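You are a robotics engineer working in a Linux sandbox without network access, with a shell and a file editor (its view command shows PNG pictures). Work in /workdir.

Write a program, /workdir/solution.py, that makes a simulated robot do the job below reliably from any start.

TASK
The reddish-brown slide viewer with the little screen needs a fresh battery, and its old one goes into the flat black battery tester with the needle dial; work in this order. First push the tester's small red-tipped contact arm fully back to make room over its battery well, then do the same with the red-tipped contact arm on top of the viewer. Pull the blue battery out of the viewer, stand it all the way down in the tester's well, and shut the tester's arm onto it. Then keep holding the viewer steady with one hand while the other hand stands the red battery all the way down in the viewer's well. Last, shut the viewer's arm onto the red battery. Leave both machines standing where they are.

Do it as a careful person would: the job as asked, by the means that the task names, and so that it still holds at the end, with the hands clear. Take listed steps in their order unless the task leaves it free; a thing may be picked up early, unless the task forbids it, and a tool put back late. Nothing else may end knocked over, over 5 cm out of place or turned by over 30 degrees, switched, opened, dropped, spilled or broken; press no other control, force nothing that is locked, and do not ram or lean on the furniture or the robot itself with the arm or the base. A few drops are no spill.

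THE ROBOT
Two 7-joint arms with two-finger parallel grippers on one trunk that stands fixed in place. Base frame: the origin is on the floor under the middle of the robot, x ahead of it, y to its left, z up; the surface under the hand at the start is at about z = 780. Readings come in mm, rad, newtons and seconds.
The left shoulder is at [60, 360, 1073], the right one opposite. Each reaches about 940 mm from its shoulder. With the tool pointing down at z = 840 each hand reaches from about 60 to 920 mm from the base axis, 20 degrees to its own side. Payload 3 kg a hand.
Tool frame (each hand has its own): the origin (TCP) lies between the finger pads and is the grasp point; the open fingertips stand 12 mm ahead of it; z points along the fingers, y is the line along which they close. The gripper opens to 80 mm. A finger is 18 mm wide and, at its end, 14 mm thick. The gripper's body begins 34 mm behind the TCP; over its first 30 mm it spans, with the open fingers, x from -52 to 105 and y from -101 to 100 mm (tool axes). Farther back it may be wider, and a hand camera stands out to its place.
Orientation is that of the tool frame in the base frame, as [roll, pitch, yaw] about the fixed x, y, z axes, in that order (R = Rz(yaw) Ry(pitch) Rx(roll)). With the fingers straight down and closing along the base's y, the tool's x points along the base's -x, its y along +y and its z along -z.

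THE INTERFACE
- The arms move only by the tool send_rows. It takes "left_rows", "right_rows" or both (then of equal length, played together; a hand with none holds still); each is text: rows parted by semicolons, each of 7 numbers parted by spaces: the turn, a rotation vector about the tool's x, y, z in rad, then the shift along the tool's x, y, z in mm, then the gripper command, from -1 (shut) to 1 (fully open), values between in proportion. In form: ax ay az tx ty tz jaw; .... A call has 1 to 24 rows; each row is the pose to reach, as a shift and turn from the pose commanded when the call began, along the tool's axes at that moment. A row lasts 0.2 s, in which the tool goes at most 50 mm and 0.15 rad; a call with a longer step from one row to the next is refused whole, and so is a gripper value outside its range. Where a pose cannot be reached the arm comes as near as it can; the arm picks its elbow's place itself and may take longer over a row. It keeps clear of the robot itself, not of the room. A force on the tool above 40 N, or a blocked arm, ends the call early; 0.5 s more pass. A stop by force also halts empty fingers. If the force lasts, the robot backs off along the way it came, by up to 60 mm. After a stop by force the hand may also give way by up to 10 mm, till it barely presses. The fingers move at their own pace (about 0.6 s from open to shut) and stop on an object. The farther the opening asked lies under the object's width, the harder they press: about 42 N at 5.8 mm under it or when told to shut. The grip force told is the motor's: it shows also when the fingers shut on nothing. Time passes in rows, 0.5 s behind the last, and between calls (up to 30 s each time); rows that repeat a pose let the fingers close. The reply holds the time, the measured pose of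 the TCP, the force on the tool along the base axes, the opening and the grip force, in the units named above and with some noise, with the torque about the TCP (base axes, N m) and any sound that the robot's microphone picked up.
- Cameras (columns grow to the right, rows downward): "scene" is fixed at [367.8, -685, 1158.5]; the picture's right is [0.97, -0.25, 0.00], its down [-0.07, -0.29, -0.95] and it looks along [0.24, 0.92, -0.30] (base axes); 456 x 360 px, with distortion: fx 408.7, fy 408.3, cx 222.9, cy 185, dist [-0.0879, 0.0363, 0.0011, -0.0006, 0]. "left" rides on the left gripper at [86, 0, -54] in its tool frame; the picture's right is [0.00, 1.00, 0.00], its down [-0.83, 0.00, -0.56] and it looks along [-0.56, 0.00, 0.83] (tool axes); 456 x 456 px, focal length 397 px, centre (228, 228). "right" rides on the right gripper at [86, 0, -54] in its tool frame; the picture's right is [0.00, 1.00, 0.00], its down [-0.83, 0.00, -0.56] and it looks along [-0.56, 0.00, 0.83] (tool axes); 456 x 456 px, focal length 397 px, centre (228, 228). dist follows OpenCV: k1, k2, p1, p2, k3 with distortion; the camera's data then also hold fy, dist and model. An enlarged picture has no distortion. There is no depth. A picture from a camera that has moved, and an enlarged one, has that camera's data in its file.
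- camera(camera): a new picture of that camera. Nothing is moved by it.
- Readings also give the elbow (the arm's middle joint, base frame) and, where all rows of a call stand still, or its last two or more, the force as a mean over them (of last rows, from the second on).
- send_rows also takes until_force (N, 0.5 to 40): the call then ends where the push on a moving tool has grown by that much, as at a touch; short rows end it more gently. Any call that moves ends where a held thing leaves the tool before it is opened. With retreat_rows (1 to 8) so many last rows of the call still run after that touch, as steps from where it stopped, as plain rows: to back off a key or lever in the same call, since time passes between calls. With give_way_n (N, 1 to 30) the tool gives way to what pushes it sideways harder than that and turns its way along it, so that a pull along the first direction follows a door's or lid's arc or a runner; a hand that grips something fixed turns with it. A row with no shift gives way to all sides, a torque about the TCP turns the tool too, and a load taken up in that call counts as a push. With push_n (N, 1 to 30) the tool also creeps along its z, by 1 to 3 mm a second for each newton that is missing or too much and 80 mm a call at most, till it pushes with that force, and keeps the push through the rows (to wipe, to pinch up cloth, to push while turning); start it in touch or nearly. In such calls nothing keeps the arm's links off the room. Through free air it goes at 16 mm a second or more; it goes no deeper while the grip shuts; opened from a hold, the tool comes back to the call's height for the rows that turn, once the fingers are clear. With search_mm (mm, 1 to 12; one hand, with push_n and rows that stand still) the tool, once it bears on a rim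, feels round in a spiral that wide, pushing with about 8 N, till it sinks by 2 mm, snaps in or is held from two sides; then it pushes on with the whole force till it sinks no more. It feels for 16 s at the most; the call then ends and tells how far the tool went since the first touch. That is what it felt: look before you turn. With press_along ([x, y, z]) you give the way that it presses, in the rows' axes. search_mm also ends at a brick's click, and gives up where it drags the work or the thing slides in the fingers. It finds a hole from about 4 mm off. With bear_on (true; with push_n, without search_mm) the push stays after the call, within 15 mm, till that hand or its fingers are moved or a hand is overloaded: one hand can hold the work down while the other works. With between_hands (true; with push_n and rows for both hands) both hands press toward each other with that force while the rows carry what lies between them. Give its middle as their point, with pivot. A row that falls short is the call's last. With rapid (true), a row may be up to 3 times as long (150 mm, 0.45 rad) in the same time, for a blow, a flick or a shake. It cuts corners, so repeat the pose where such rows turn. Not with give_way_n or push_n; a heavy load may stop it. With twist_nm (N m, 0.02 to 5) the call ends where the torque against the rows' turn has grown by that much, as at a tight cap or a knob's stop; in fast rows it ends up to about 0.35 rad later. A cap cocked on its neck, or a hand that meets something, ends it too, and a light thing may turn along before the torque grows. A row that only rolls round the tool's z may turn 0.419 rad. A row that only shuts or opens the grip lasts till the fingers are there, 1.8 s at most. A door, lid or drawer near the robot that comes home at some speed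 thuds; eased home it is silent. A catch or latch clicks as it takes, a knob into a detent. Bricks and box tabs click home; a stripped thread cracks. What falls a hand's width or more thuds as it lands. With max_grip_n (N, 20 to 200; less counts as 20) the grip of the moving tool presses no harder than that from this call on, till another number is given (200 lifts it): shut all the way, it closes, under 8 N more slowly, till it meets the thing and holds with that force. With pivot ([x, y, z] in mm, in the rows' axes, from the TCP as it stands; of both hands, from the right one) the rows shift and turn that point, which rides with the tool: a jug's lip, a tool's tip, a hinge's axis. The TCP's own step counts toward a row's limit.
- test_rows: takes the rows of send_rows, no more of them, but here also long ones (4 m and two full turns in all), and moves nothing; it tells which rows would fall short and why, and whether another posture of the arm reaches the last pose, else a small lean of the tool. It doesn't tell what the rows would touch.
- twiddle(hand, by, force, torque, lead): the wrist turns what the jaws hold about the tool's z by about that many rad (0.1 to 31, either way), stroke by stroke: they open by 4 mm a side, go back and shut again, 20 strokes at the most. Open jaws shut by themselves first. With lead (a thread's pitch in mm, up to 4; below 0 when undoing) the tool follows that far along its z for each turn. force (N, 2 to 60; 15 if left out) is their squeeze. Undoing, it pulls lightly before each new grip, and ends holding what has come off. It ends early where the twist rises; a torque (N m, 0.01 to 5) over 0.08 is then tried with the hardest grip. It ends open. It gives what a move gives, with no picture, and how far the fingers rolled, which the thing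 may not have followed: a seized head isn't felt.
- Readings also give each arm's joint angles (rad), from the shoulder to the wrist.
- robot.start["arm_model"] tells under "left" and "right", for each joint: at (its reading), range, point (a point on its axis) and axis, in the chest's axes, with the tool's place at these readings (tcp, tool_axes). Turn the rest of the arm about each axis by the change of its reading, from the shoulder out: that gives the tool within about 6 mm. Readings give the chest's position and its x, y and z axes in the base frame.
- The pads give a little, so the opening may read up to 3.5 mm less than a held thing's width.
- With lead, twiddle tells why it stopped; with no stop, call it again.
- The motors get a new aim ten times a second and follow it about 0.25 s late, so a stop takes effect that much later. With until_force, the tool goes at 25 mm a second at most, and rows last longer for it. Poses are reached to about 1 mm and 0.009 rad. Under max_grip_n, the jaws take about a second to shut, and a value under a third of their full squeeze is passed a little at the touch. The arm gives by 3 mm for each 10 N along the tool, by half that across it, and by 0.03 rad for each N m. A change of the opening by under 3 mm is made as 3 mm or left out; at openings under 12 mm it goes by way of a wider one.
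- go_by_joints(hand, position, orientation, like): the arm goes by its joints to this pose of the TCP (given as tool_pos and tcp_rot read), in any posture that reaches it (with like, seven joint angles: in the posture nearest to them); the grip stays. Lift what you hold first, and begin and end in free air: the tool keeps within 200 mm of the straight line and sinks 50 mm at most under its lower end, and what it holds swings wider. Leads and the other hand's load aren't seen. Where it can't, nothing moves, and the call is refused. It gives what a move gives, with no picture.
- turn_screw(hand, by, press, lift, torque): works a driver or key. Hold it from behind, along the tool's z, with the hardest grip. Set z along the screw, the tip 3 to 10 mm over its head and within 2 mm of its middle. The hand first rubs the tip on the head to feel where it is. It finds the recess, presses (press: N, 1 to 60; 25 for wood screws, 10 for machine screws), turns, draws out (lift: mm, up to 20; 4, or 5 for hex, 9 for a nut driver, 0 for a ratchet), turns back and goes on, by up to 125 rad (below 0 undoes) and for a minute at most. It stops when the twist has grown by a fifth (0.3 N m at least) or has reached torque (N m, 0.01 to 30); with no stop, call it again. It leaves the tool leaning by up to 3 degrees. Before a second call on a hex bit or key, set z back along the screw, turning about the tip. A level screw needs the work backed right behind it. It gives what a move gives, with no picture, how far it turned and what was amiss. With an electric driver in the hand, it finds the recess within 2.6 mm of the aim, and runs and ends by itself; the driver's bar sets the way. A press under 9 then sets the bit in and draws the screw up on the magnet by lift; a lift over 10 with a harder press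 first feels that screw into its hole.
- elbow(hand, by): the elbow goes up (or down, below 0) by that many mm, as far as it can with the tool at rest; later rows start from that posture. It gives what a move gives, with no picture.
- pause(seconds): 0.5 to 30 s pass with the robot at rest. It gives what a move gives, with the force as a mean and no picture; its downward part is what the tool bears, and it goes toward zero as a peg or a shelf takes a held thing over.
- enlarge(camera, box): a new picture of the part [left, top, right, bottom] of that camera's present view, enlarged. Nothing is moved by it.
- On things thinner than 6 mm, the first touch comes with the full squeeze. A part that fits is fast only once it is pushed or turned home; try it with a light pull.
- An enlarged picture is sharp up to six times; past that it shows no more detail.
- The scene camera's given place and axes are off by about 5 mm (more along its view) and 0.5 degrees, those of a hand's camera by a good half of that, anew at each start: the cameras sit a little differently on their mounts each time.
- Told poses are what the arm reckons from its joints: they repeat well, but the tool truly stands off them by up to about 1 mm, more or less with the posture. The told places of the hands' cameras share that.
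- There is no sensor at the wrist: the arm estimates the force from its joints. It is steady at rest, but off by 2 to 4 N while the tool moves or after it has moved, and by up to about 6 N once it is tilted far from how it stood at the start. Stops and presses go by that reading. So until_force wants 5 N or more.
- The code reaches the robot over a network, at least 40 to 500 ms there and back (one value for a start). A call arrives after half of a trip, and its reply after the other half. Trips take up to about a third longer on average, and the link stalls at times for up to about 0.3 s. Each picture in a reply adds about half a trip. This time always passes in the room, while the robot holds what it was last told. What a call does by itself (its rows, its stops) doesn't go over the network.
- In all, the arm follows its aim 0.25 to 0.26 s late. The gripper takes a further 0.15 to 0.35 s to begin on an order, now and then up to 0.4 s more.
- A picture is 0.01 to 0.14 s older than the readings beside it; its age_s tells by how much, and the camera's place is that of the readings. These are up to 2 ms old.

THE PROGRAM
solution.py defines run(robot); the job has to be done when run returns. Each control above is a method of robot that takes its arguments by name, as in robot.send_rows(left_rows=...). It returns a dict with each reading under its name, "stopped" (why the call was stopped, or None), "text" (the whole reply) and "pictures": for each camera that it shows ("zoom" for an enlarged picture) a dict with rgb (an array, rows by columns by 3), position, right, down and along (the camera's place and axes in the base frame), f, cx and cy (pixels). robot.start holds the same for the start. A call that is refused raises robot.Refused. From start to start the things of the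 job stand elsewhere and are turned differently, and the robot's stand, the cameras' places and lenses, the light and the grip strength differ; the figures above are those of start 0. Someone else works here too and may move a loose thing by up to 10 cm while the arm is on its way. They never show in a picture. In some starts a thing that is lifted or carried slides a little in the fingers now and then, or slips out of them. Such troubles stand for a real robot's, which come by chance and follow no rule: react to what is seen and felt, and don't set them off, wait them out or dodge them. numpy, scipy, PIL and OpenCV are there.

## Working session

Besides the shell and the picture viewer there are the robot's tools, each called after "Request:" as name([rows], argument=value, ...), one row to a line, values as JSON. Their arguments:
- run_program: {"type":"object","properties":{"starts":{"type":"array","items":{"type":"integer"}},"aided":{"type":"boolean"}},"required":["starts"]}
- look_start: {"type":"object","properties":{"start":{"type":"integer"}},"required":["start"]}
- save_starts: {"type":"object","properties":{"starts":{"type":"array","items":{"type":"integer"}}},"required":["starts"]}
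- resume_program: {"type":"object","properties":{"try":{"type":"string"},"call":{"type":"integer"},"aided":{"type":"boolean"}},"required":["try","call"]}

Start 0 reads:
time_s: 0.0
left_tool_pos: [492.6, 190.4, 1068.3]
left_tcp_rot: [3.141, 0.0, -3.141]
left_wrist_force: [0.0, 0.0, 0.0]
left_torque: [0.0, 0.0, 0.0]
left_gripper_width: 79.9
left_finger_force: 0.0
left_joint angles: [0.243, -0.244, 0.126, 2.346, 0.035, 1.038, 0.347]
left_elbow: [60.0, 348.9, 1399.1]
right_tool_pos: [506.1, -221.2, 1075.8]
right_tcp_rot: [-3.141, 0.0, -3.141]
right_wrist_force: [0.0, 0.0, 0.0]
right_torque: [0.0, 0.0, 0.0]
right_gripper_width: 79.9
right_finger_force: 0.0
right_joint angles: [0.171, -0.244, 0.124, 2.327, 0.035, 1.058, 0.274]
right_elbow: [61.1, -348.9, 1399.1]
chest position: [-0.2, 0.1, 1073.1]
chest axes: [[1.0, 0.0004, 0.0], [-0.0004, 1.0, 0.0], [0.0, 0.0, 1.0]]
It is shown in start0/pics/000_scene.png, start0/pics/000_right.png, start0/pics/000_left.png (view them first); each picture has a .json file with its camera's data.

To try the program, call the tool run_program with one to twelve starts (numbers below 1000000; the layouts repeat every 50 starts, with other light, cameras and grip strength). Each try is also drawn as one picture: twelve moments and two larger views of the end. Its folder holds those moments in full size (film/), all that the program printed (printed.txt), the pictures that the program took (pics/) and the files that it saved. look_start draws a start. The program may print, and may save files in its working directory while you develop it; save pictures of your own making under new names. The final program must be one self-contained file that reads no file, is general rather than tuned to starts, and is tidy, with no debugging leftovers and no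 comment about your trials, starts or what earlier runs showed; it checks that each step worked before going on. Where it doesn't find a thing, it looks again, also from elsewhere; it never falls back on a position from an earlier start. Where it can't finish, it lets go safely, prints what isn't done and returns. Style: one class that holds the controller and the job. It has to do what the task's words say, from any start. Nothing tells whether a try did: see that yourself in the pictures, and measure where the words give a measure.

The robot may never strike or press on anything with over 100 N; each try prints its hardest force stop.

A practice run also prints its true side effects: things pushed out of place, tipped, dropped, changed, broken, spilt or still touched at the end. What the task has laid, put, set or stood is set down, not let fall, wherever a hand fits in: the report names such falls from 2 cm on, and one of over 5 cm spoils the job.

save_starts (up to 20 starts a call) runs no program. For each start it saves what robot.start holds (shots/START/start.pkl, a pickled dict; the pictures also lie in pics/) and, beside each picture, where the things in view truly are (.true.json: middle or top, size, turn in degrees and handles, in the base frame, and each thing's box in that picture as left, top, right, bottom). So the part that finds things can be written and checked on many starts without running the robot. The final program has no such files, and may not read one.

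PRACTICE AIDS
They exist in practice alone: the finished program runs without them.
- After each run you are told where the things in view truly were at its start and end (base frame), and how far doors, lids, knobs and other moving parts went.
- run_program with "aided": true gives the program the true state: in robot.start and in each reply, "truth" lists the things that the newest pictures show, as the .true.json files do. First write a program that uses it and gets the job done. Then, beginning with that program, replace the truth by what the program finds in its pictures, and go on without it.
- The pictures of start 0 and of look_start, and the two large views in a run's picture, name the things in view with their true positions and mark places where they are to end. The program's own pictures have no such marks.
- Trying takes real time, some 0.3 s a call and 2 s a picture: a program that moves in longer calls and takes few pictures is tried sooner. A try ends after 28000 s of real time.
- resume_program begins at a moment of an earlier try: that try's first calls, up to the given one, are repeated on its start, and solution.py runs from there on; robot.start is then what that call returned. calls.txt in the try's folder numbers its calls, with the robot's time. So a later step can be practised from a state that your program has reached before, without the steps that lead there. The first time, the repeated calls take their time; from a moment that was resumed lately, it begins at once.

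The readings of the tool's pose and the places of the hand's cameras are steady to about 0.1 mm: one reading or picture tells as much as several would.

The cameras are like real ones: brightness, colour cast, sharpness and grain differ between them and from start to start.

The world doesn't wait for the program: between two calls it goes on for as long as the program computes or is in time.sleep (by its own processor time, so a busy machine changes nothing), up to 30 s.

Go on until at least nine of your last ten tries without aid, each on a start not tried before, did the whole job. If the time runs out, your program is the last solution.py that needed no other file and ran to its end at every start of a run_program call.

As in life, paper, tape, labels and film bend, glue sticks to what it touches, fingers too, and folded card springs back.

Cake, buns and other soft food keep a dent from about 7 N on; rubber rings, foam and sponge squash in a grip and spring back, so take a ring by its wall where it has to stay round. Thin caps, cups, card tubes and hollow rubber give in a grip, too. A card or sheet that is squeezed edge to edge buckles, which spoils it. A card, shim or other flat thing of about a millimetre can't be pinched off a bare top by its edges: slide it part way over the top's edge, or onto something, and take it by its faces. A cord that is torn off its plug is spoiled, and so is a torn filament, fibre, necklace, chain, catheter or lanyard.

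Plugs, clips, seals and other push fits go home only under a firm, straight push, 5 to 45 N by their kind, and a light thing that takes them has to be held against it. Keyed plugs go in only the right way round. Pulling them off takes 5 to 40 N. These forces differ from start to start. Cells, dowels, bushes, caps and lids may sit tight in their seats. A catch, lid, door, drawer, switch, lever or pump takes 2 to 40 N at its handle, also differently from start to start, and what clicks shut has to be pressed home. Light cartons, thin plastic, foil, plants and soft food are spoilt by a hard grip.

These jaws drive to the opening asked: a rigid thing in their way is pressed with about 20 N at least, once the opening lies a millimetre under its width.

```bash
cd /workdir; ls -laR . | head -50; cat start0/pics/*.json; nproc; free -g; python3 -c "import numpy, scipy, cv2, PIL, sys; print(sys.version, numpy.__version__, scipy.__version__, cv2.__version__, PIL.__version__)"
```

```text
.:
total 16
drwxr-xr-x  4 agent agent 4096 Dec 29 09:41 .
drwxr-xr-x 22 root  root  4096 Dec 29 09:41 ..
drwxr-xr-x  2 agent agent 4096 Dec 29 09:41 pics
drwxr-xr-x  3 agent agent 4096 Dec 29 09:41 start0

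./pics:
total 8
drwxr-xr-x 2 agent agent 4096 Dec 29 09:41 .
drwxr-xr-x 4 agent agent 4096 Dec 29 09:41 ..

./start0:
total 12
drwxr-xr-x 3 agent agent 4096 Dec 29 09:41 .
drwxr-xr-x 4 agent agent 4096 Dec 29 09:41 ..
drwxr-xr-x 2 agent agent 4096 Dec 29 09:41 pics

./start0/pics:
total 876
drwxr-xr-x 2 agent agent   4096 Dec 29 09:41 .
drwxr-xr-x 3 agent agent   4096 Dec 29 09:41 ..
-rw-r--r-- 1 agent agent    195 Jan  1  1970 000_left.json
-rw-r--r-- 1 agent agent 284730 Jan  1  1970 000_left.png
-rw-r--r-- 1 agent agent    195 Jan  1  1970 000_right.json
-rw-r--r-- 1 agent agent 315439 Jan  1  1970 000_right.png
-rw-r--r-- 1 agent agent    276 Jan  1  1970 000_scene.json
-rw-r--r-- 1 agent agent 267574 Jan  1  1970 000_scene.png
{"position": [405.4, 190.3, 1122.4], "right": [-0.0003, 1.0, -0.0002], "down": [0.8266, 0.0004, 0.5627], "along": [0.5627, -0.0001, -0.8266], "f": 396.9, "cx": 228.0, "cy": 228.0, "age_s": 0.042}{"position": [420.1, -221.4, 1131.0], "right": [0.0006, 1.0, 0.0001], "down": [0.8263, -0.0004, 0.5633], "along": [0.5633, -0.0003, -0.8263], "f": 396.9, "cx": 228.0, "cy": 228.0, "age_s": 0.043}{"position": [367.8, -685.0, 1158.5], "right": [0.9688, -0.2478, 0.0], "down": [-0.0748, -0.2925, -0.9533], "along": [0.2362, 0.9236, -0.3019], "f": 408.7, "cx": 222.9, "cy": 185.0, "fy": 408.3, "dist": [-0.0879, 0.0363, 0.0011, -0.0006, 0], "model": "radial", "age_s": 0.115}2
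               total        used        free      shared  buff/cache   available
Mem:               3           0           3           0           0           3
Swap:              0           0           0
3.13.15 (main, Aug  5 2026, 12:25:43) [GCC 15.3.0] 2.3.5 1.16.1 4.12.0 12.3.0
```

View /workdir/start0/pics/000_scene.png

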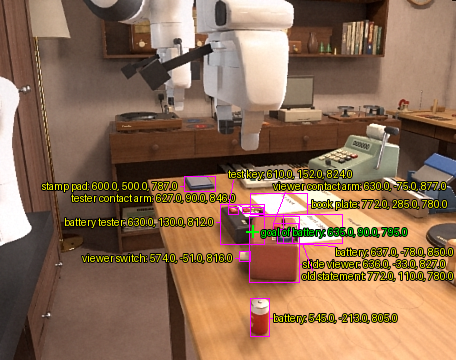

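View /workdir/start0/pics/000_right.png

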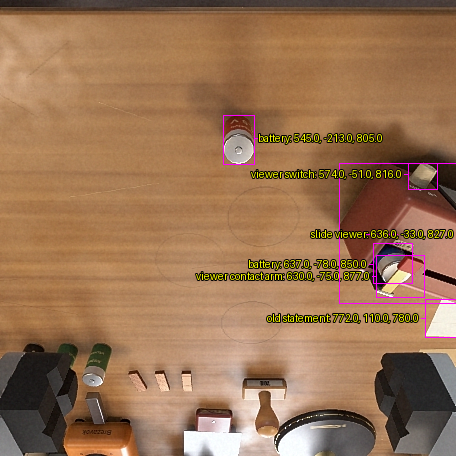

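View /workdir/start0/pics/000_left.png

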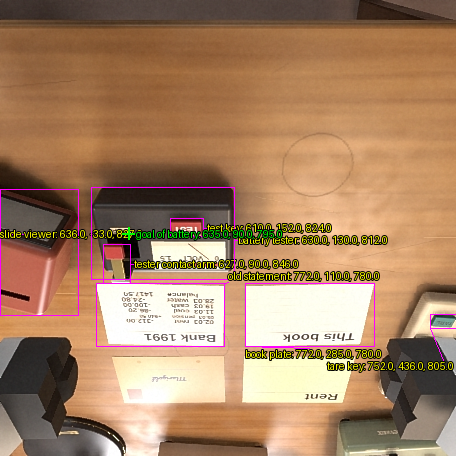

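Request:
save_starts(starts=[0,1,2,3,4,5,6,7,8,9,10,11,12,13,14,15,16,17,18,19])

```text
shots/0: start.pkl, pics/000_scene.true.json, pics/000_right.true.json, pics/000_left.true.json
shots/1: start.pkl, pics/000_scene.true.json, pics/000_right.true.json, pics/000_left.true.json
shots/2: start.pkl, pics/000_scene.true.json, pics/000_right.true.json, pics/000_left.true.json
shots/3: start.pkl, pics/000_scene.true.json, pics/000_right.true.json, pics/000_left.true.json
shots/4: start.pkl, pics/000_scene.true.json, pics/000_right.true.json, pics/000_left.true.json
shots/5: start.pkl, pics/000_scene.true.json, pics/000_right.true.json, pics/000_left.true.json
shots/6: start.pkl, pics/000_scene.true.json, pics/000_right.true.json, pics/000_left.true.json
shots/7: start.pkl, pics/000_scene.true.json, pics/000_right.true.json, pics/000_left.true.json
shots/8: start.pkl, pics/000_scene.true.json, pics/000_right.true.json, pics/000_left.true.json
shots/9: start.pkl, pics/000_scene.true.json, pics/000_right.true.json, pics/000_left.true.json
shots/10: start.pkl, pics/000_scene.true.json, pics/000_right.true.json, pics/000_left.true.json
shots/11: start.pkl, pics/000_scene.true.json, pics/000_right.true.json, pics/000_left.true.json
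shots/12: start.pkl, pics/000_scene.true.json, pics/000_right.true.json, pics/000_left.true.json
shots/13: start.pkl, pics/000_scene.true.json, pics/000_right.true.json, pics/000_left.true.json
shots/14: start.pkl, pics/000_scene.true.json, pics/000_right.true.json, pics/000_left.true.json
shots/15: start.pkl, pics/000_scene.true.json, pics/000_right.true.json, pics/000_left.true.json
shots/16: start.pkl, pics/000_scene.true.json, pics/000_right.true.json, pics/000_left.true.json
shots/17: start.pkl, pics/000_scene.true.json, pics/000_right.true.json, pics/000_left.true.json
shots/18: start.pkl, pics/000_scene.true.json, pics/000_right.true.json, pics/000_left.true.json
shots/19: start.pkl, pics/000_scene.true.json, pics/000_right.true.json, pics/000_left.true.json
```

```bash
cd /workdir; ls -R shots/0; cat shots/0/pics/*.true.json; python3 -c "
import pickle
s=pickle.load(open('shots/0/start.pkl','rb'))
for k,v in s.items():
    if k=='pictures':
        for c,p in v.items(): print(c,{a:(b.shape if a=='rgb' else b) for a,b in p.items()})
    else: print(k,repr(v))
"
```

```text
shots/0:
pics
start.pkl

shots/0/pics:
000_left.json
000_left.png
000_left.true.json
000_right.json
000_right.png
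000_right.true.json
000_scene.json
000_scene.png
000_scene.true.json
{"time_s": 0.0, "things": [{"name": "tester contact arm", "centre": [627.0, 90.0, 846.0], "handles": [[618.0, 90.0, 847.0]], "moves": "turns", "axis": [0.0, 1.0, 0.0], "pivot": [655.0, 90.0, 845.0], "now": -0.0, "shut_open": [0.0, 100.0], "box": [103, 244, 130, 283]}, {"name": "viewer contact arm", "centre": [630.0, -75.0, 877.0], "handles": [[622.0, -72.0, 878.0]], "moves": "turns", "axis": [0.36, 0.93, 0.0], "pivot": [656.0, -85.0, 875.0], "now": 1.8, "shut_open": [0.0, 100.0]}, {"name": "battery", "centre": [637.0, -78.0, 850.0], "size": [26.0, 26.0, 50.0], "yaw": 69.0, "tilt": 0, "foot_top_z": [825.0, 875.0]}, {"name": "tester well", "top": [635.0, 90.0, 795.0], "size": [29.0, 29.0], "yaw": -90.0}, {"name": "slide viewer", "centre": [636.0, -33.0, 827.0], "size": [128.0, 85.0, 94.0], "yaw": -111.0, "tilt": 0, "foot_top_z": [780.0, 873.0], "box": [0, 189, 78, 315]}, {"name": "battery", "centre": [545.0, -213.0, 805.0], "size": [26.0, 26.0, 50.0], "yaw": -114.0, "tilt": 0, "foot_top_z": [780.0, 830.0]}, {"name": "viewer battery well", "top": [637.0, -78.0, 825.0], "size": [29.0, 29.0], "yaw": -111.0}, {"name": "test key", "centre": [610.0, 152.0, 824.0], "handles": [[610.0, 152.0, 828.0]], "moves": "slides", "axis": [0.0, 0.0, -1.0], "now": -0.0, "shut_open": [0.0, 4.0], "box": [170, 218, 203, 236]}, {"name": "battery tester", "centre": [630.0, 130.0, 812.0], "size": [130.0, 80.0, 64.0], "yaw": -90.0, "tilt": 0, "foot_top_z": [780.0, 843.0], "box": [91, 187, 234, 279]}, {"name": "viewer switch", "centre": [574.0, -51.0, 816.0], "handles": [[570.0, -50.0, 816.0]], "moves": "turns", "axis": [0.93, -0.36, 0.0], "pivot": [582.0, -54.0, 816.0], "now": 0.0, "shut_open": [0.0, 60.0]}, {"name": "old statement",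 "centre": [772.0, 110.0, 780.0], "size": [148.0, 105.0, 0.0], "yaw": -92.0, "tilt": 0, "foot_top_z": [780.0, 780.0], "box": [96, 283, 224, 346]}, {"name": "book plate", "centre": [772.0, 285.0, 780.0], "size": [148.0, 105.0, 0.0], "yaw": -88.0, "tilt": 0, "foot_top_z": [780.0, 780.0], "box": [245, 283, 374, 346]}, {"name": "stamp pad", "centre": [600.0, 500.0, 787.0], "size": [110.0, 76.0, 14.0], "yaw": 90.0, "tilt": 0, "foot_top_z": [780.0, 794.0]}, {"name": "tare key", "centre": [752.0, 436.0, 805.0], "handles": [[752.0, 436.0, 808.0]], "moves": "slides", "axis": [0.0, 0.0, -1.0], "now": -0.0, "shut_open": [0.0, 4.0], "box": [430, 314, 456, 328]}]}{"time_s": 0.0, "things": [{"name": "tester contact arm", "centre": [627.0, 90.0, 846.0], "handles": [[618.0, 90.0, 847.0]], "moves": "turns", "axis": [0.0, 1.0, 0.0], "pivot": [655.0, 90.0, 845.0], "now": -0.0, "shut_open": [0.0, 100.0]}, {"name": "viewer contact arm", "centre": [630.0, -75.0, 877.0], "handles": [[622.0, -72.0, 878.0]], "moves": "turns", "axis": [0.36, 0.93, 0.0], "pivot": [656.0, -85.0, 875.0], "now": 1.8, "shut_open": [0.0, 100.0], "box": [376, 255, 424, 297]}, {"name": "battery", "centre": [637.0, -78.0, 850.0], "size": [26.0, 26.0, 50.0], "yaw": 69.0, "tilt": 0, "foot_top_z": [825.0, 875.0], "box": [373, 243, 412, 283]}, {"name": "tester well", "top": [635.0, 90.0, 795.0], "size": [29.0, 29.0], "yaw": -90.0}, {"name": "slide viewer", "centre": [636.0, -33.0, 827.0], "size": [128.0, 85.0, 94.0], "yaw": -111.0, "tilt": 0, "foot_top_z": [780.0, 873.0], "box": [339, 163, 456, 303]}, {"name": "battery", "centre": [545.0, -213.0, 805.0], "size": [26.0, 26.0, 50.0], "yaw": -114.0, "tilt": 0, "foot_top_z": [780.0, 830.0], "box": [223, 115, 254, 164]}, {"name": "viewer battery well", "top": [637.0, -78.0, 825.0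], "size": [29.0, 29.0], "yaw": -111.0}, {"name": "test key", "centre": [610.0, 152.0, 824.0], "handles": [[610.0, 152.0, 828.0]], "moves": "slides", "axis": [0.0, 0.0, -1.0], "now": -0.0, "shut_open": [0.0, 4.0]}, {"name": "battery tester", "centre": [630.0, 130.0, 812.0], "size": [130.0, 80.0, 64.0], "yaw": -90.0, "tilt": 0, "foot_top_z": [780.0, 843.0]}, {"name": "viewer switch", "centre": [574.0, -51.0, 816.0], "handles": [[570.0, -50.0, 816.0]], "moves": "turns", "axis": [0.93, -0.36, 0.0], "pivot": [582.0, -54.0, 816.0], "now": 0.0, "shut_open": [0.0, 60.0], "box": [408, 163, 437, 189]}, {"name": "old statement", "centre": [772.0, 110.0, 780.0], "size": [148.0, 105.0, 0.0], "yaw": -92.0, "tilt": 0, "foot_top_z": [780.0, 780.0], "box": [425, 299, 456, 337]}, {"name": "book plate", "centre": [772.0, 285.0, 780.0], "size": [148.0, 105.0, 0.0], "yaw": -88.0, "tilt": 0, "foot_top_z": [780.0, 780.0]}, {"name": "stamp pad", "centre": [600.0, 500.0, 787.0], "size": [110.0, 76.0, 14.0], "yaw": 90.0, "tilt": 0, "foot_top_z": [780.0, 794.0]}, {"name": "tare key", "centre": [752.0, 436.0, 805.0], "handles": [[752.0, 436.0, 808.0]], "moves": "slides", "axis": [0.0, 0.0, -1.0], "now": -0.0, "shut_open": [0.0, 4.0]}]}{"time_s": 0.0, "things": [{"name": "tester contact arm", "centre": [627.0, 90.0, 846.0], "handles": [[618.0, 90.0, 847.0]], "moves": "turns", "axis": [0.0, 1.0, 0.0], "pivot": [655.0, 90.0, 845.0], "now": -0.0, "shut_open": [0.0, 100.0], "box": [242, 207, 263, 213]}, {"name": "viewer contact arm", "centre": [630.0, -75.0, 877.0], "handles": [[622.0, -72.0, 878.0]], "moves": "turns", "axis": [0.36, 0.93, 0.0], "pivot": [656.0, -85.0, 875.0], "now": 1.8, "shut_open": [0.0, 100.0], "box": [273, 223, 298, 231]}, {"name": "battery", "centre": [637.0, -78.0, 850.0], "size":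 [26.0, 26.0, 50.0], "yaw": 69.0, "tilt": 0, "foot_top_z": [825.0, 875.0], "box": [277, 229, 292, 243]}, {"name": "tester well", "top": [635.0, 90.0, 795.0], "size": [29.0, 29.0], "yaw": -90.0}, {"name": "slide viewer", "centre": [636.0, -33.0, 827.0], "size": [128.0, 85.0, 94.0], "yaw": -111.0, "tilt": 0, "foot_top_z": [780.0, 873.0], "box": [249, 216, 299, 282]}, {"name": "battery", "centre": [545.0, -213.0, 805.0], "size": [26.0, 26.0, 50.0], "yaw": -114.0, "tilt": 0, "foot_top_z": [780.0, 830.0], "box": [250, 298, 269, 336]}, {"name": "viewer battery well", "top": [637.0, -78.0, 825.0], "size": [29.0, 29.0], "yaw": -111.0}, {"name": "test key", "centre": [610.0, 152.0, 824.0], "handles": [[610.0, 152.0, 828.0]], "moves": "slides", "axis": [0.0, 0.0, -1.0], "now": -0.0, "shut_open": [0.0, 4.0], "box": [228, 207, 238, 214]}, {"name": "battery tester", "centre": [630.0, 130.0, 812.0], "size": [130.0, 80.0, 64.0], "yaw": -90.0, "tilt": 0, "foot_top_z": [780.0, 843.0], "box": [220, 204, 264, 244]}, {"name": "viewer switch", "centre": [574.0, -51.0, 816.0], "handles": [[570.0, -50.0, 816.0]], "moves": "turns", "axis": [0.93, -0.36, 0.0], "pivot": [582.0, -54.0, 816.0], "now": 0.0, "shut_open": [0.0, 60.0], "box": [239, 251, 250, 261]}, {"name": "old statement", "centre": [772.0, 110.0, 780.0], "size": [148.0, 105.0, 0.0], "yaw": -92.0, "tilt": 0, "foot_top_z": [780.0, 780.0], "box": [283, 214, 342, 243]}, {"name": "book plate", "centre": [772.0, 285.0, 780.0], "size": [148.0, 105.0, 0.0], "yaw": -88.0, "tilt": 0, "foot_top_z": [780.0, 780.0], "box": [250, 193, 307, 214]}, {"name": "stamp pad", "centre": [600.0, 500.0, 787.0], "size": [110.0, 76.0, 14.0], "yaw": 90.0, "tilt": 0, "foot_top_z": [780.0, 794.0], "box": [184, 176, 215, 191]}, {"name": "tare key", "centre": [752.0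, 436.0, 805.0], "handles": [[752.0, 436.0, 808.0]], "moves": "slides", "axis": [0.0, 0.0, -1.0], "now": -0.0, "shut_open": [0.0, 4.0]}]}stopped None
text 'time_s: 0.0\nleft_tool_pos: [492.6, 190.4, 1068.3]\nleft_tcp_rot: [3.141, 0.0, -3.141]\nleft_wrist_force: [0.0, 0.0, 0.0]\nleft_torque: [0.0, 0.0, 0.0]\nleft_gripper_width: 79.9\nleft_finger_force: 0.0\nleft_joint angles: [0.243, -0.244, 0.126, 2.346, 0.035, 1.038, 0.347]\nleft_elbow: [60.0, 348.9, 1399.1]\nright_tool_pos: [506.1, -221.2, 1075.8]\nright_tcp_rot: [-3.141, 0.0, -3.141]\nright_wrist_force: [0.0, 0.0, 0.0]\nright_torque: [0.0, 0.0, 0.0]\nright_gripper_width: 79.9\nright_finger_force: 0.0\nright_joint angles: [0.171, -0.244, 0.124, 2.327, 0.035, 1.058, 0.274]\nright_elbow: [61.1, -348.9, 1399.1]\nchest position: [-0.2, 0.1, 1073.1]\nchest axes: [[1.0, 0.0004, 0.0], [-0.0004, 1.0, 0.0], [0.0, 0.0, 1.0]]'
time_s 0.0
left_tool_pos [492.6, 190.4, 1068.3]
left_tcp_rot [3.141, 0.0, -3.141]
left_wrist_force [0.0, 0.0, 0.0]
left_torque [0.0, 0.0, 0.0]
left_gripper_width 79.9
left_finger_force 0.0
left_joint angles [0.243, -0.244, 0.126, 2.346, 0.035, 1.038, 0.347]
left_elbow [60.0, 348.9, 1399.1]
right_tool_pos [506.1, -221.2, 1075.8]
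right_tcp_rot [-3.141, 0.0, -3.141]
right_wrist_force [0.0, 0.0, 0.0]
right_torque [0.0, 0.0, 0.0]
right_gripper_width 79.9
right_finger_force 0.0
right_joint angles [0.171, -0.244, 0.124, 2.327, 0.035, 1.058, 0.274]
right_elbow [61.1, -348.9, 1399.1]
chest position [-0.2, 0.1, 1073.1]
chest axes [[1.0, 0.0004, 0.0], [-0.0004, 1.0, 0.0], [0.0, 0.0, 1.0]]
scene {'position': array([ 367.8, -685. , 1158.5]), 'right': array([ 0.9688, -0.2478,  0.    ]), 'down': array([-0.0748, -0.2925, -0.9533]), 'along': array([ 0.2362,  0.9236, -0.3019]), 'f': 408.7, 'cx': 222.9, 'cy': 185.0, 'fy': 408.3, 'dist': array([-0.0879,  0.0363,  0.0011, -0.0006,  0.    ]), 'model': 'radial', 'age_s': 0.115, 'rgb': (360, 456, 3)}
right {'position': array([ 420.1, -221.4, 1131. ]), 'right': array([6.e-04, 1.e+00, 1.e-04]), 'down': array([ 8.263e-01, -4.000e-04,  5.633e-01]), 'along': array([ 5.633e-01, -3.000e-04, -8.263e-01]), 'f': 396.9, 'cx': 228.0, 'cy': 228.0, 'age_s': 0.043, 'rgb': (456, 456, 3)}
left {'position': array([ 405.4,  190.3, 1122.4]), 'right': array([-3.e-04,  1.e+00, -2.e-04]), 'down': array([8.266e-01, 4.000e-04, 5.627e-01]), 'along': array([ 5.627e-01, -1.000e-04, -8.266e-01]), 'f': 396.9, 'cx': 228.0, 'cy': 228.0, 'age_s': 0.042, 'rgb': (456, 456, 3)}
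arm_model {'left': {'at': [0.24225, -0.244, 0.12566, 2.34625, 0.03491, 1.0383, 0.34662], 'range': [[-2.86234, 2.86234], [-1.72788, 1.72788], [-2.86234, 2.86234], [0.10472, 3.03687], [-2.86234, 2.86234], [-0.57596, 3.12414], [-3.64774, 2.07694]], 'point': [[60.0, 360.0, 0.0], [60.0, 360.0, 0.0], [-14.1, 378.3, 306.6], [60.5, 349.2, 326.4], [410.0, 220.0, 202.3], [410.0, 220.0, 202.3], [492.8, 190.2, 95.3]], 'axis': [[0.0, 0.0, -1.0], [0.2399, 0.9708, 0.0], [0.2346, -0.058, -0.9704], [0.356, 0.934, 0.0303], [-0.8102, 0.2923, 0.5081], [0.3395, 0.9406, 0.0002], [0.0004, -0.0004, 1.0]], 'slides': [False, False, False, False, False, False, False], 'tcp': [492.7, 190.2, -4.7], 'tool_axes': [[-1.0, -0.0002, 0.0005], [-0.0002, 1.0, 0.0004], [-0.0004, 0.0004, -1.0]]}, 'right': {'at': [0.17034, -0.24504, 0.12409, 2.32722, 0.03543, 1.05784, 0.27367], 'range': [[-2.86234, 2.86234], [-1.72788, 1.72788], [-2.86234, 2.86234], [0.10472, 3.03687], [-2.86234, 2.86234], [-0.57596, 3.12414], [-3.64774, 2.07694]], 'point': [[60.0, -360.0, 0.0], [60.0, -360.0, 0.0], [-15.6, -373.0, 306.6], [61.0, -349.5, 326.4], [421.3, -245.4, 209.8], [421.3, -245.4, 209.8], [506.0, -221.5, 102.8]], 'axis': [[0.0, 0.0, 1.0], [-0.1695, 0.9855, 0.0], [-0.2391, -0.0411, 0.9701], [-0.2865, 0.9576, -0.03], [0.8389, 0.2355, -0.4907], [-0.2699, 0.9629, 0.0008], [-0.0002, 0.0008, -1.0]], 'slides': [False, False, False, False, False, False, False], 'tcp': [506.0, -221.4, 2.8], 'tool_axes': [[-1.0, 0.0004, 0.0002], [0.0004, 1.0, 0.0008], [-0.0002, 0.0008, -1.0]]}}
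```

Request:
save_starts(starts=[20,21,22,23,24,25,26,27,28,29,30,31,32,33,34,35,36,37,38,39])

```text
shots/20: start.pkl, pics/000_scene.true.json, pics/000_right.true.json, pics/000_left.true.json
shots/21: start.pkl, pics/000_scene.true.json, pics/000_right.true.json, pics/000_left.true.json
shots/22: start.pkl, pics/000_scene.true.json, pics/000_right.true.json, pics/000_left.true.json
shots/23: start.pkl, pics/000_scene.true.json, pics/000_right.true.json, pics/000_left.true.json
shots/24: start.pkl, pics/000_scene.true.json, pics/000_right.true.json, pics/000_left.true.json
shots/25: start.pkl, pics/000_scene.true.json, pics/000_right.true.json, pics/000_left.true.json
shots/26: start.pkl, pics/000_scene.true.json, pics/000_right.true.json, pics/000_left.true.json
shots/27: start.pkl, pics/000_scene.true.json, pics/000_right.true.json, pics/000_left.true.json
shots/28: start.pkl, pics/000_scene.true.json, pics/000_right.true.json, pics/000_left.true.json
shots/29: start.pkl, pics/000_scene.true.json, pics/000_right.true.json, pics/000_left.true.json
shots/30: start.pkl, pics/000_scene.true.json, pics/000_right.true.json, pics/000_left.true.json
shots/31: start.pkl, pics/000_scene.true.json, pics/000_right.true.json, pics/000_left.true.json
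shots/32: start.pkl, pics/000_scene.true.json, pics/000_right.true.json, pics/000_left.true.json
shots/33: start.pkl, pics/000_scene.true.json, pics/000_right.true.json, pics/000_left.true.json
shots/34: start.pkl, pics/000_scene.true.json, pics/000_right.true.json, pics/000_left.true.json
shots/35: start.pkl, pics/000_scene.true.json, pics/000_right.true.json, pics/000_left.true.json
shots/36: start.pkl, pics/000_scene.true.json, pics/000_right.true.json, pics/000_left.true.json
shots/37: start.pkl, pics/000_scene.true.json, pics/000_right.true.json, pics/000_left.true.json
shots/38: start.pkl, pics/000_scene.true.json, pics/000_right.true.json, pics/000_left.true.json
shots/39: start.pkl, pics/000_scene.true.json, pics/000_right.true.json, pics/000_left.true.json
```

```bash
cd /workdir; cat > lay.py <<'E'
import json,glob,pickle
for s in range(40):
    th={}
    bats=[]
    for c in ('scene','left','right'):
        d=json.load(open(f'shots/{s}/pics/000_{c}.true.json'))
    d=d['things']
    g=lambda n:[t for t in d if t['name']==n]
    st=pickle.load(open(f'shots/{s}/start.pkl','rb'))
    v=g('slide viewer')[0];t=g('battery tester')[0]
    print(s,'V',v['centre'],v['yaw'],v['size'],'vw',g('viewer battery well')[0]['top'],'T',t['centre'],t['yaw'],t['size'],'tw',g('tester well')[0]['top'],'B',[(b['centre'],b['size'][0],b['size'][2]) for b in g('battery')], 'arms',g('tester contact arm')[0]['now'],g('viewer contact arm')[0]['now'])
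E
python3 lay.py
python3 -c "
from PIL import Image
for k in range(2):
    W=Image.new('RGB',(456*4,360*5))
    for i in range(20):
        W.paste(Image.open(f'shots/{k*20+i}/pics/000_scene.png'),(456*(i%4),360*(i//4)))
    W.save(f'pics/m_scene{k}.png')
"
```

```text
0 V [636.0, -33.0, 827.0] -111.0 [128.0, 85.0, 94.0] vw [637.0, -78.0, 825.0] T [630.0, 130.0, 812.0] -90.0 [130.0, 80.0, 64.0] tw [635.0, 90.0, 795.0] B [([637.0, -78.0, 850.0], 26.0, 50.0), ([545.0, -213.0, 805.0], 26.0, 50.0)] arms -0.0 1.8
1 V [470.0, -279.0, 827.0] -155.0 [128.0, 85.0, 94.0] vw [440.0, -312.0, 825.0] T [580.0, 180.0, 812.0] -90.0 [130.0, 80.0, 64.0] tw [585.0, 140.0, 795.0] B [([440.0, -312.0, 850.0], 26.0, 50.0), ([530.0, -10.0, 805.0], 26.0, 50.0)] arms -0.0 1.8
2 V [656.0, -316.0, 827.0] -116.0 [128.0, 85.0, 94.0] vw [654.0, -360.0, 825.0] T [580.0, 130.0, 812.0] -90.0 [130.0, 80.0, 64.0] tw [585.0, 90.0, 795.0] B [([654.0, -360.0, 850.0], 26.0, 50.0), ([682.0, -108.0, 805.0], 26.0, 50.0), ([800.0, -480.0, 805.0], 26.0, 50.0)] arms -0.0 1.8
3 V [662.0, -159.0, 827.0] 180.0 [128.0, 85.0, 94.0] vw [621.0, -176.0, 825.0] T [580.0, 180.0, 812.0] -90.0 [130.0, 80.0, 64.0] tw [585.0, 140.0, 795.0] B [([621.0, -176.0, 850.0], 26.0, 50.0), ([626.0, -23.0, 805.0], 26.0, 50.0)] arms -0.0 1.8
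4 V [643.0, -69.0, 827.0] 62.0 [128.0, 85.0, 94.0] vw [646.0, -25.0, 825.0] T [580.0, 180.0, 812.0] -90.0 [130.0, 80.0, 64.0] tw [585.0, 140.0, 795.0] B [([646.0, -24.0, 850.0], 26.0, 50.0), ([514.0, 14.0, 805.0], 26.0, 50.0)] arms -0.0 1.8
5 V [677.0, -288.0, 827.0] 152.0 [128.0, 85.0, 94.0] vw [633.0, -284.0, 825.0] T [580.0, 180.0, 812.0] -90.0 [130.0, 80.0, 64.0] tw [585.0, 140.0, 795.0] B [([633.0, -284.0, 850.0], 26.0, 50.0), ([487.0, -114.0, 805.0], 26.0, 50.0)] arms -0.0 1.8
6 V [542.0, -293.0, 827.0] -124.0 [128.0, 85.0, 94.0] vw [534.0, -337.0, 825.0] T [580.0, 180.0, 812.0] -90.0 [130.0, 80.0, 64.0] tw [585.0, 140.0, 795.0] B [([534.0, -337.0, 850.0], 26.0, 50.0), ([462.0, 219.0, 805.0], 26.0, 50.0)] arms -0.0 1.8
7 V [703.0, -104.0, 827.0] -130.0 [128.0, 85.0, 94.0] vw [691.0, -147.0, 825.0] T [680.0, 280.0, 812.0] -90.0 [130.0, 80.0, 64.0] tw [685.0, 240.0, 795.0] B [([691.0, -147.0, 850.0], 26.0, 50.0), ([722.0, 143.0, 805.0], 26.0, 50.0), ([900.0, -330.0, 805.0], 26.0, 50.0)] arms -0.0 1.8
8 V [698.0, 14.0, 827.0] -153.0 [128.0, 85.0, 94.0] vw [669.0, -20.0, 825.0] T [580.0, 230.0, 812.0] -90.0 [130.0, 80.0, 64.0] tw [585.0, 190.0, 795.0] B [([669.0, -20.0, 850.0], 26.0, 50.0), ([442.0, 263.0, 805.0], 26.0, 50.0)] arms -0.0 1.8
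9 V [550.0, -151.0, 827.0] 90.0 [128.0, 85.0, 94.0] vw [533.0, -110.0, 825.0] T [580.0, 130.0, 812.0] -90.0 [130.0, 80.0, 64.0] tw [585.0, 90.0, 795.0] B [([533.0, -110.0, 850.0], 26.0, 50.0), ([442.0, 93.0, 805.0], 26.0, 50.0)] arms -0.0 1.8
10 V [454.0, -229.0, 827.0] 122.0 [128.0, 85.0, 94.0] vw [417.0, -203.0, 825.0] T [580.0, 180.0, 812.0] -90.0 [130.0, 80.0, 64.0] tw [585.0, 140.0, 795.0] B [([417.0, -203.0, 850.0], 26.0, 50.0), ([462.0, 255.0, 805.0], 26.0, 50.0)] arms -0.0 1.8
11 V [502.0, -101.0, 827.0] 169.0 [128.0, 85.0, 94.0] vw [458.0, -110.0, 825.0] T [630.0, 130.0, 812.0] -90.0 [130.0, 80.0, 64.0] tw [635.0, 90.0, 795.0] B [([458.0, -110.0, 850.0], 26.0, 50.0), ([544.0, 107.0, 805.0], 26.0, 50.0)] arms -0.0 1.8
12 V [655.0, -199.0, 827.0] 35.0 [128.0, 85.0, 94.0] vw [678.0, -161.0, 825.0] T [580.0, 280.0, 812.0] -90.0 [130.0, 80.0, 64.0] tw [585.0, 240.0, 795.0] B [([679.0, -161.0, 850.0], 26.0, 50.0), ([684.0, 126.0, 805.0], 26.0, 50.0)] arms -0.0 1.8
13 V [513.0, -30.0, 827.0] -165.0 [128.0, 85.0, 94.0] vw [478.0, -58.0, 825.0] T [580.0, 230.0, 812.0] -90.0 [130.0, 80.0, 64.0] tw [585.0, 190.0, 795.0] B [([477.0, -58.0, 850.0], 26.0, 50.0), ([439.0, 62.0, 805.0], 26.0, 50.0), ([800.0, -380.0, 805.0], 26.0, 50.0)] arms -0.0 1.8
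14 V [643.0, -121.0, 827.0] -173.0 [128.0, 85.0, 94.0] vw [605.0, -143.0, 825.0] T [580.0, 180.0, 812.0] -90.0 [130.0, 80.0, 64.0] tw [585.0, 140.0, 795.0] B [([605.0, -143.0, 850.0], 26.0, 50.0), ([432.0, -121.0, 805.0], 26.0, 50.0)] arms -0.0 1.8Traceback (most recent call last):
  File "/workdir/lay.py", line 10, in <module>
    v=g('slide viewer')[0];t=g('battery tester')[0]
                             ~~~~~~~~~~~~~~~~~~~^^^
IndexError: list index out of range
```

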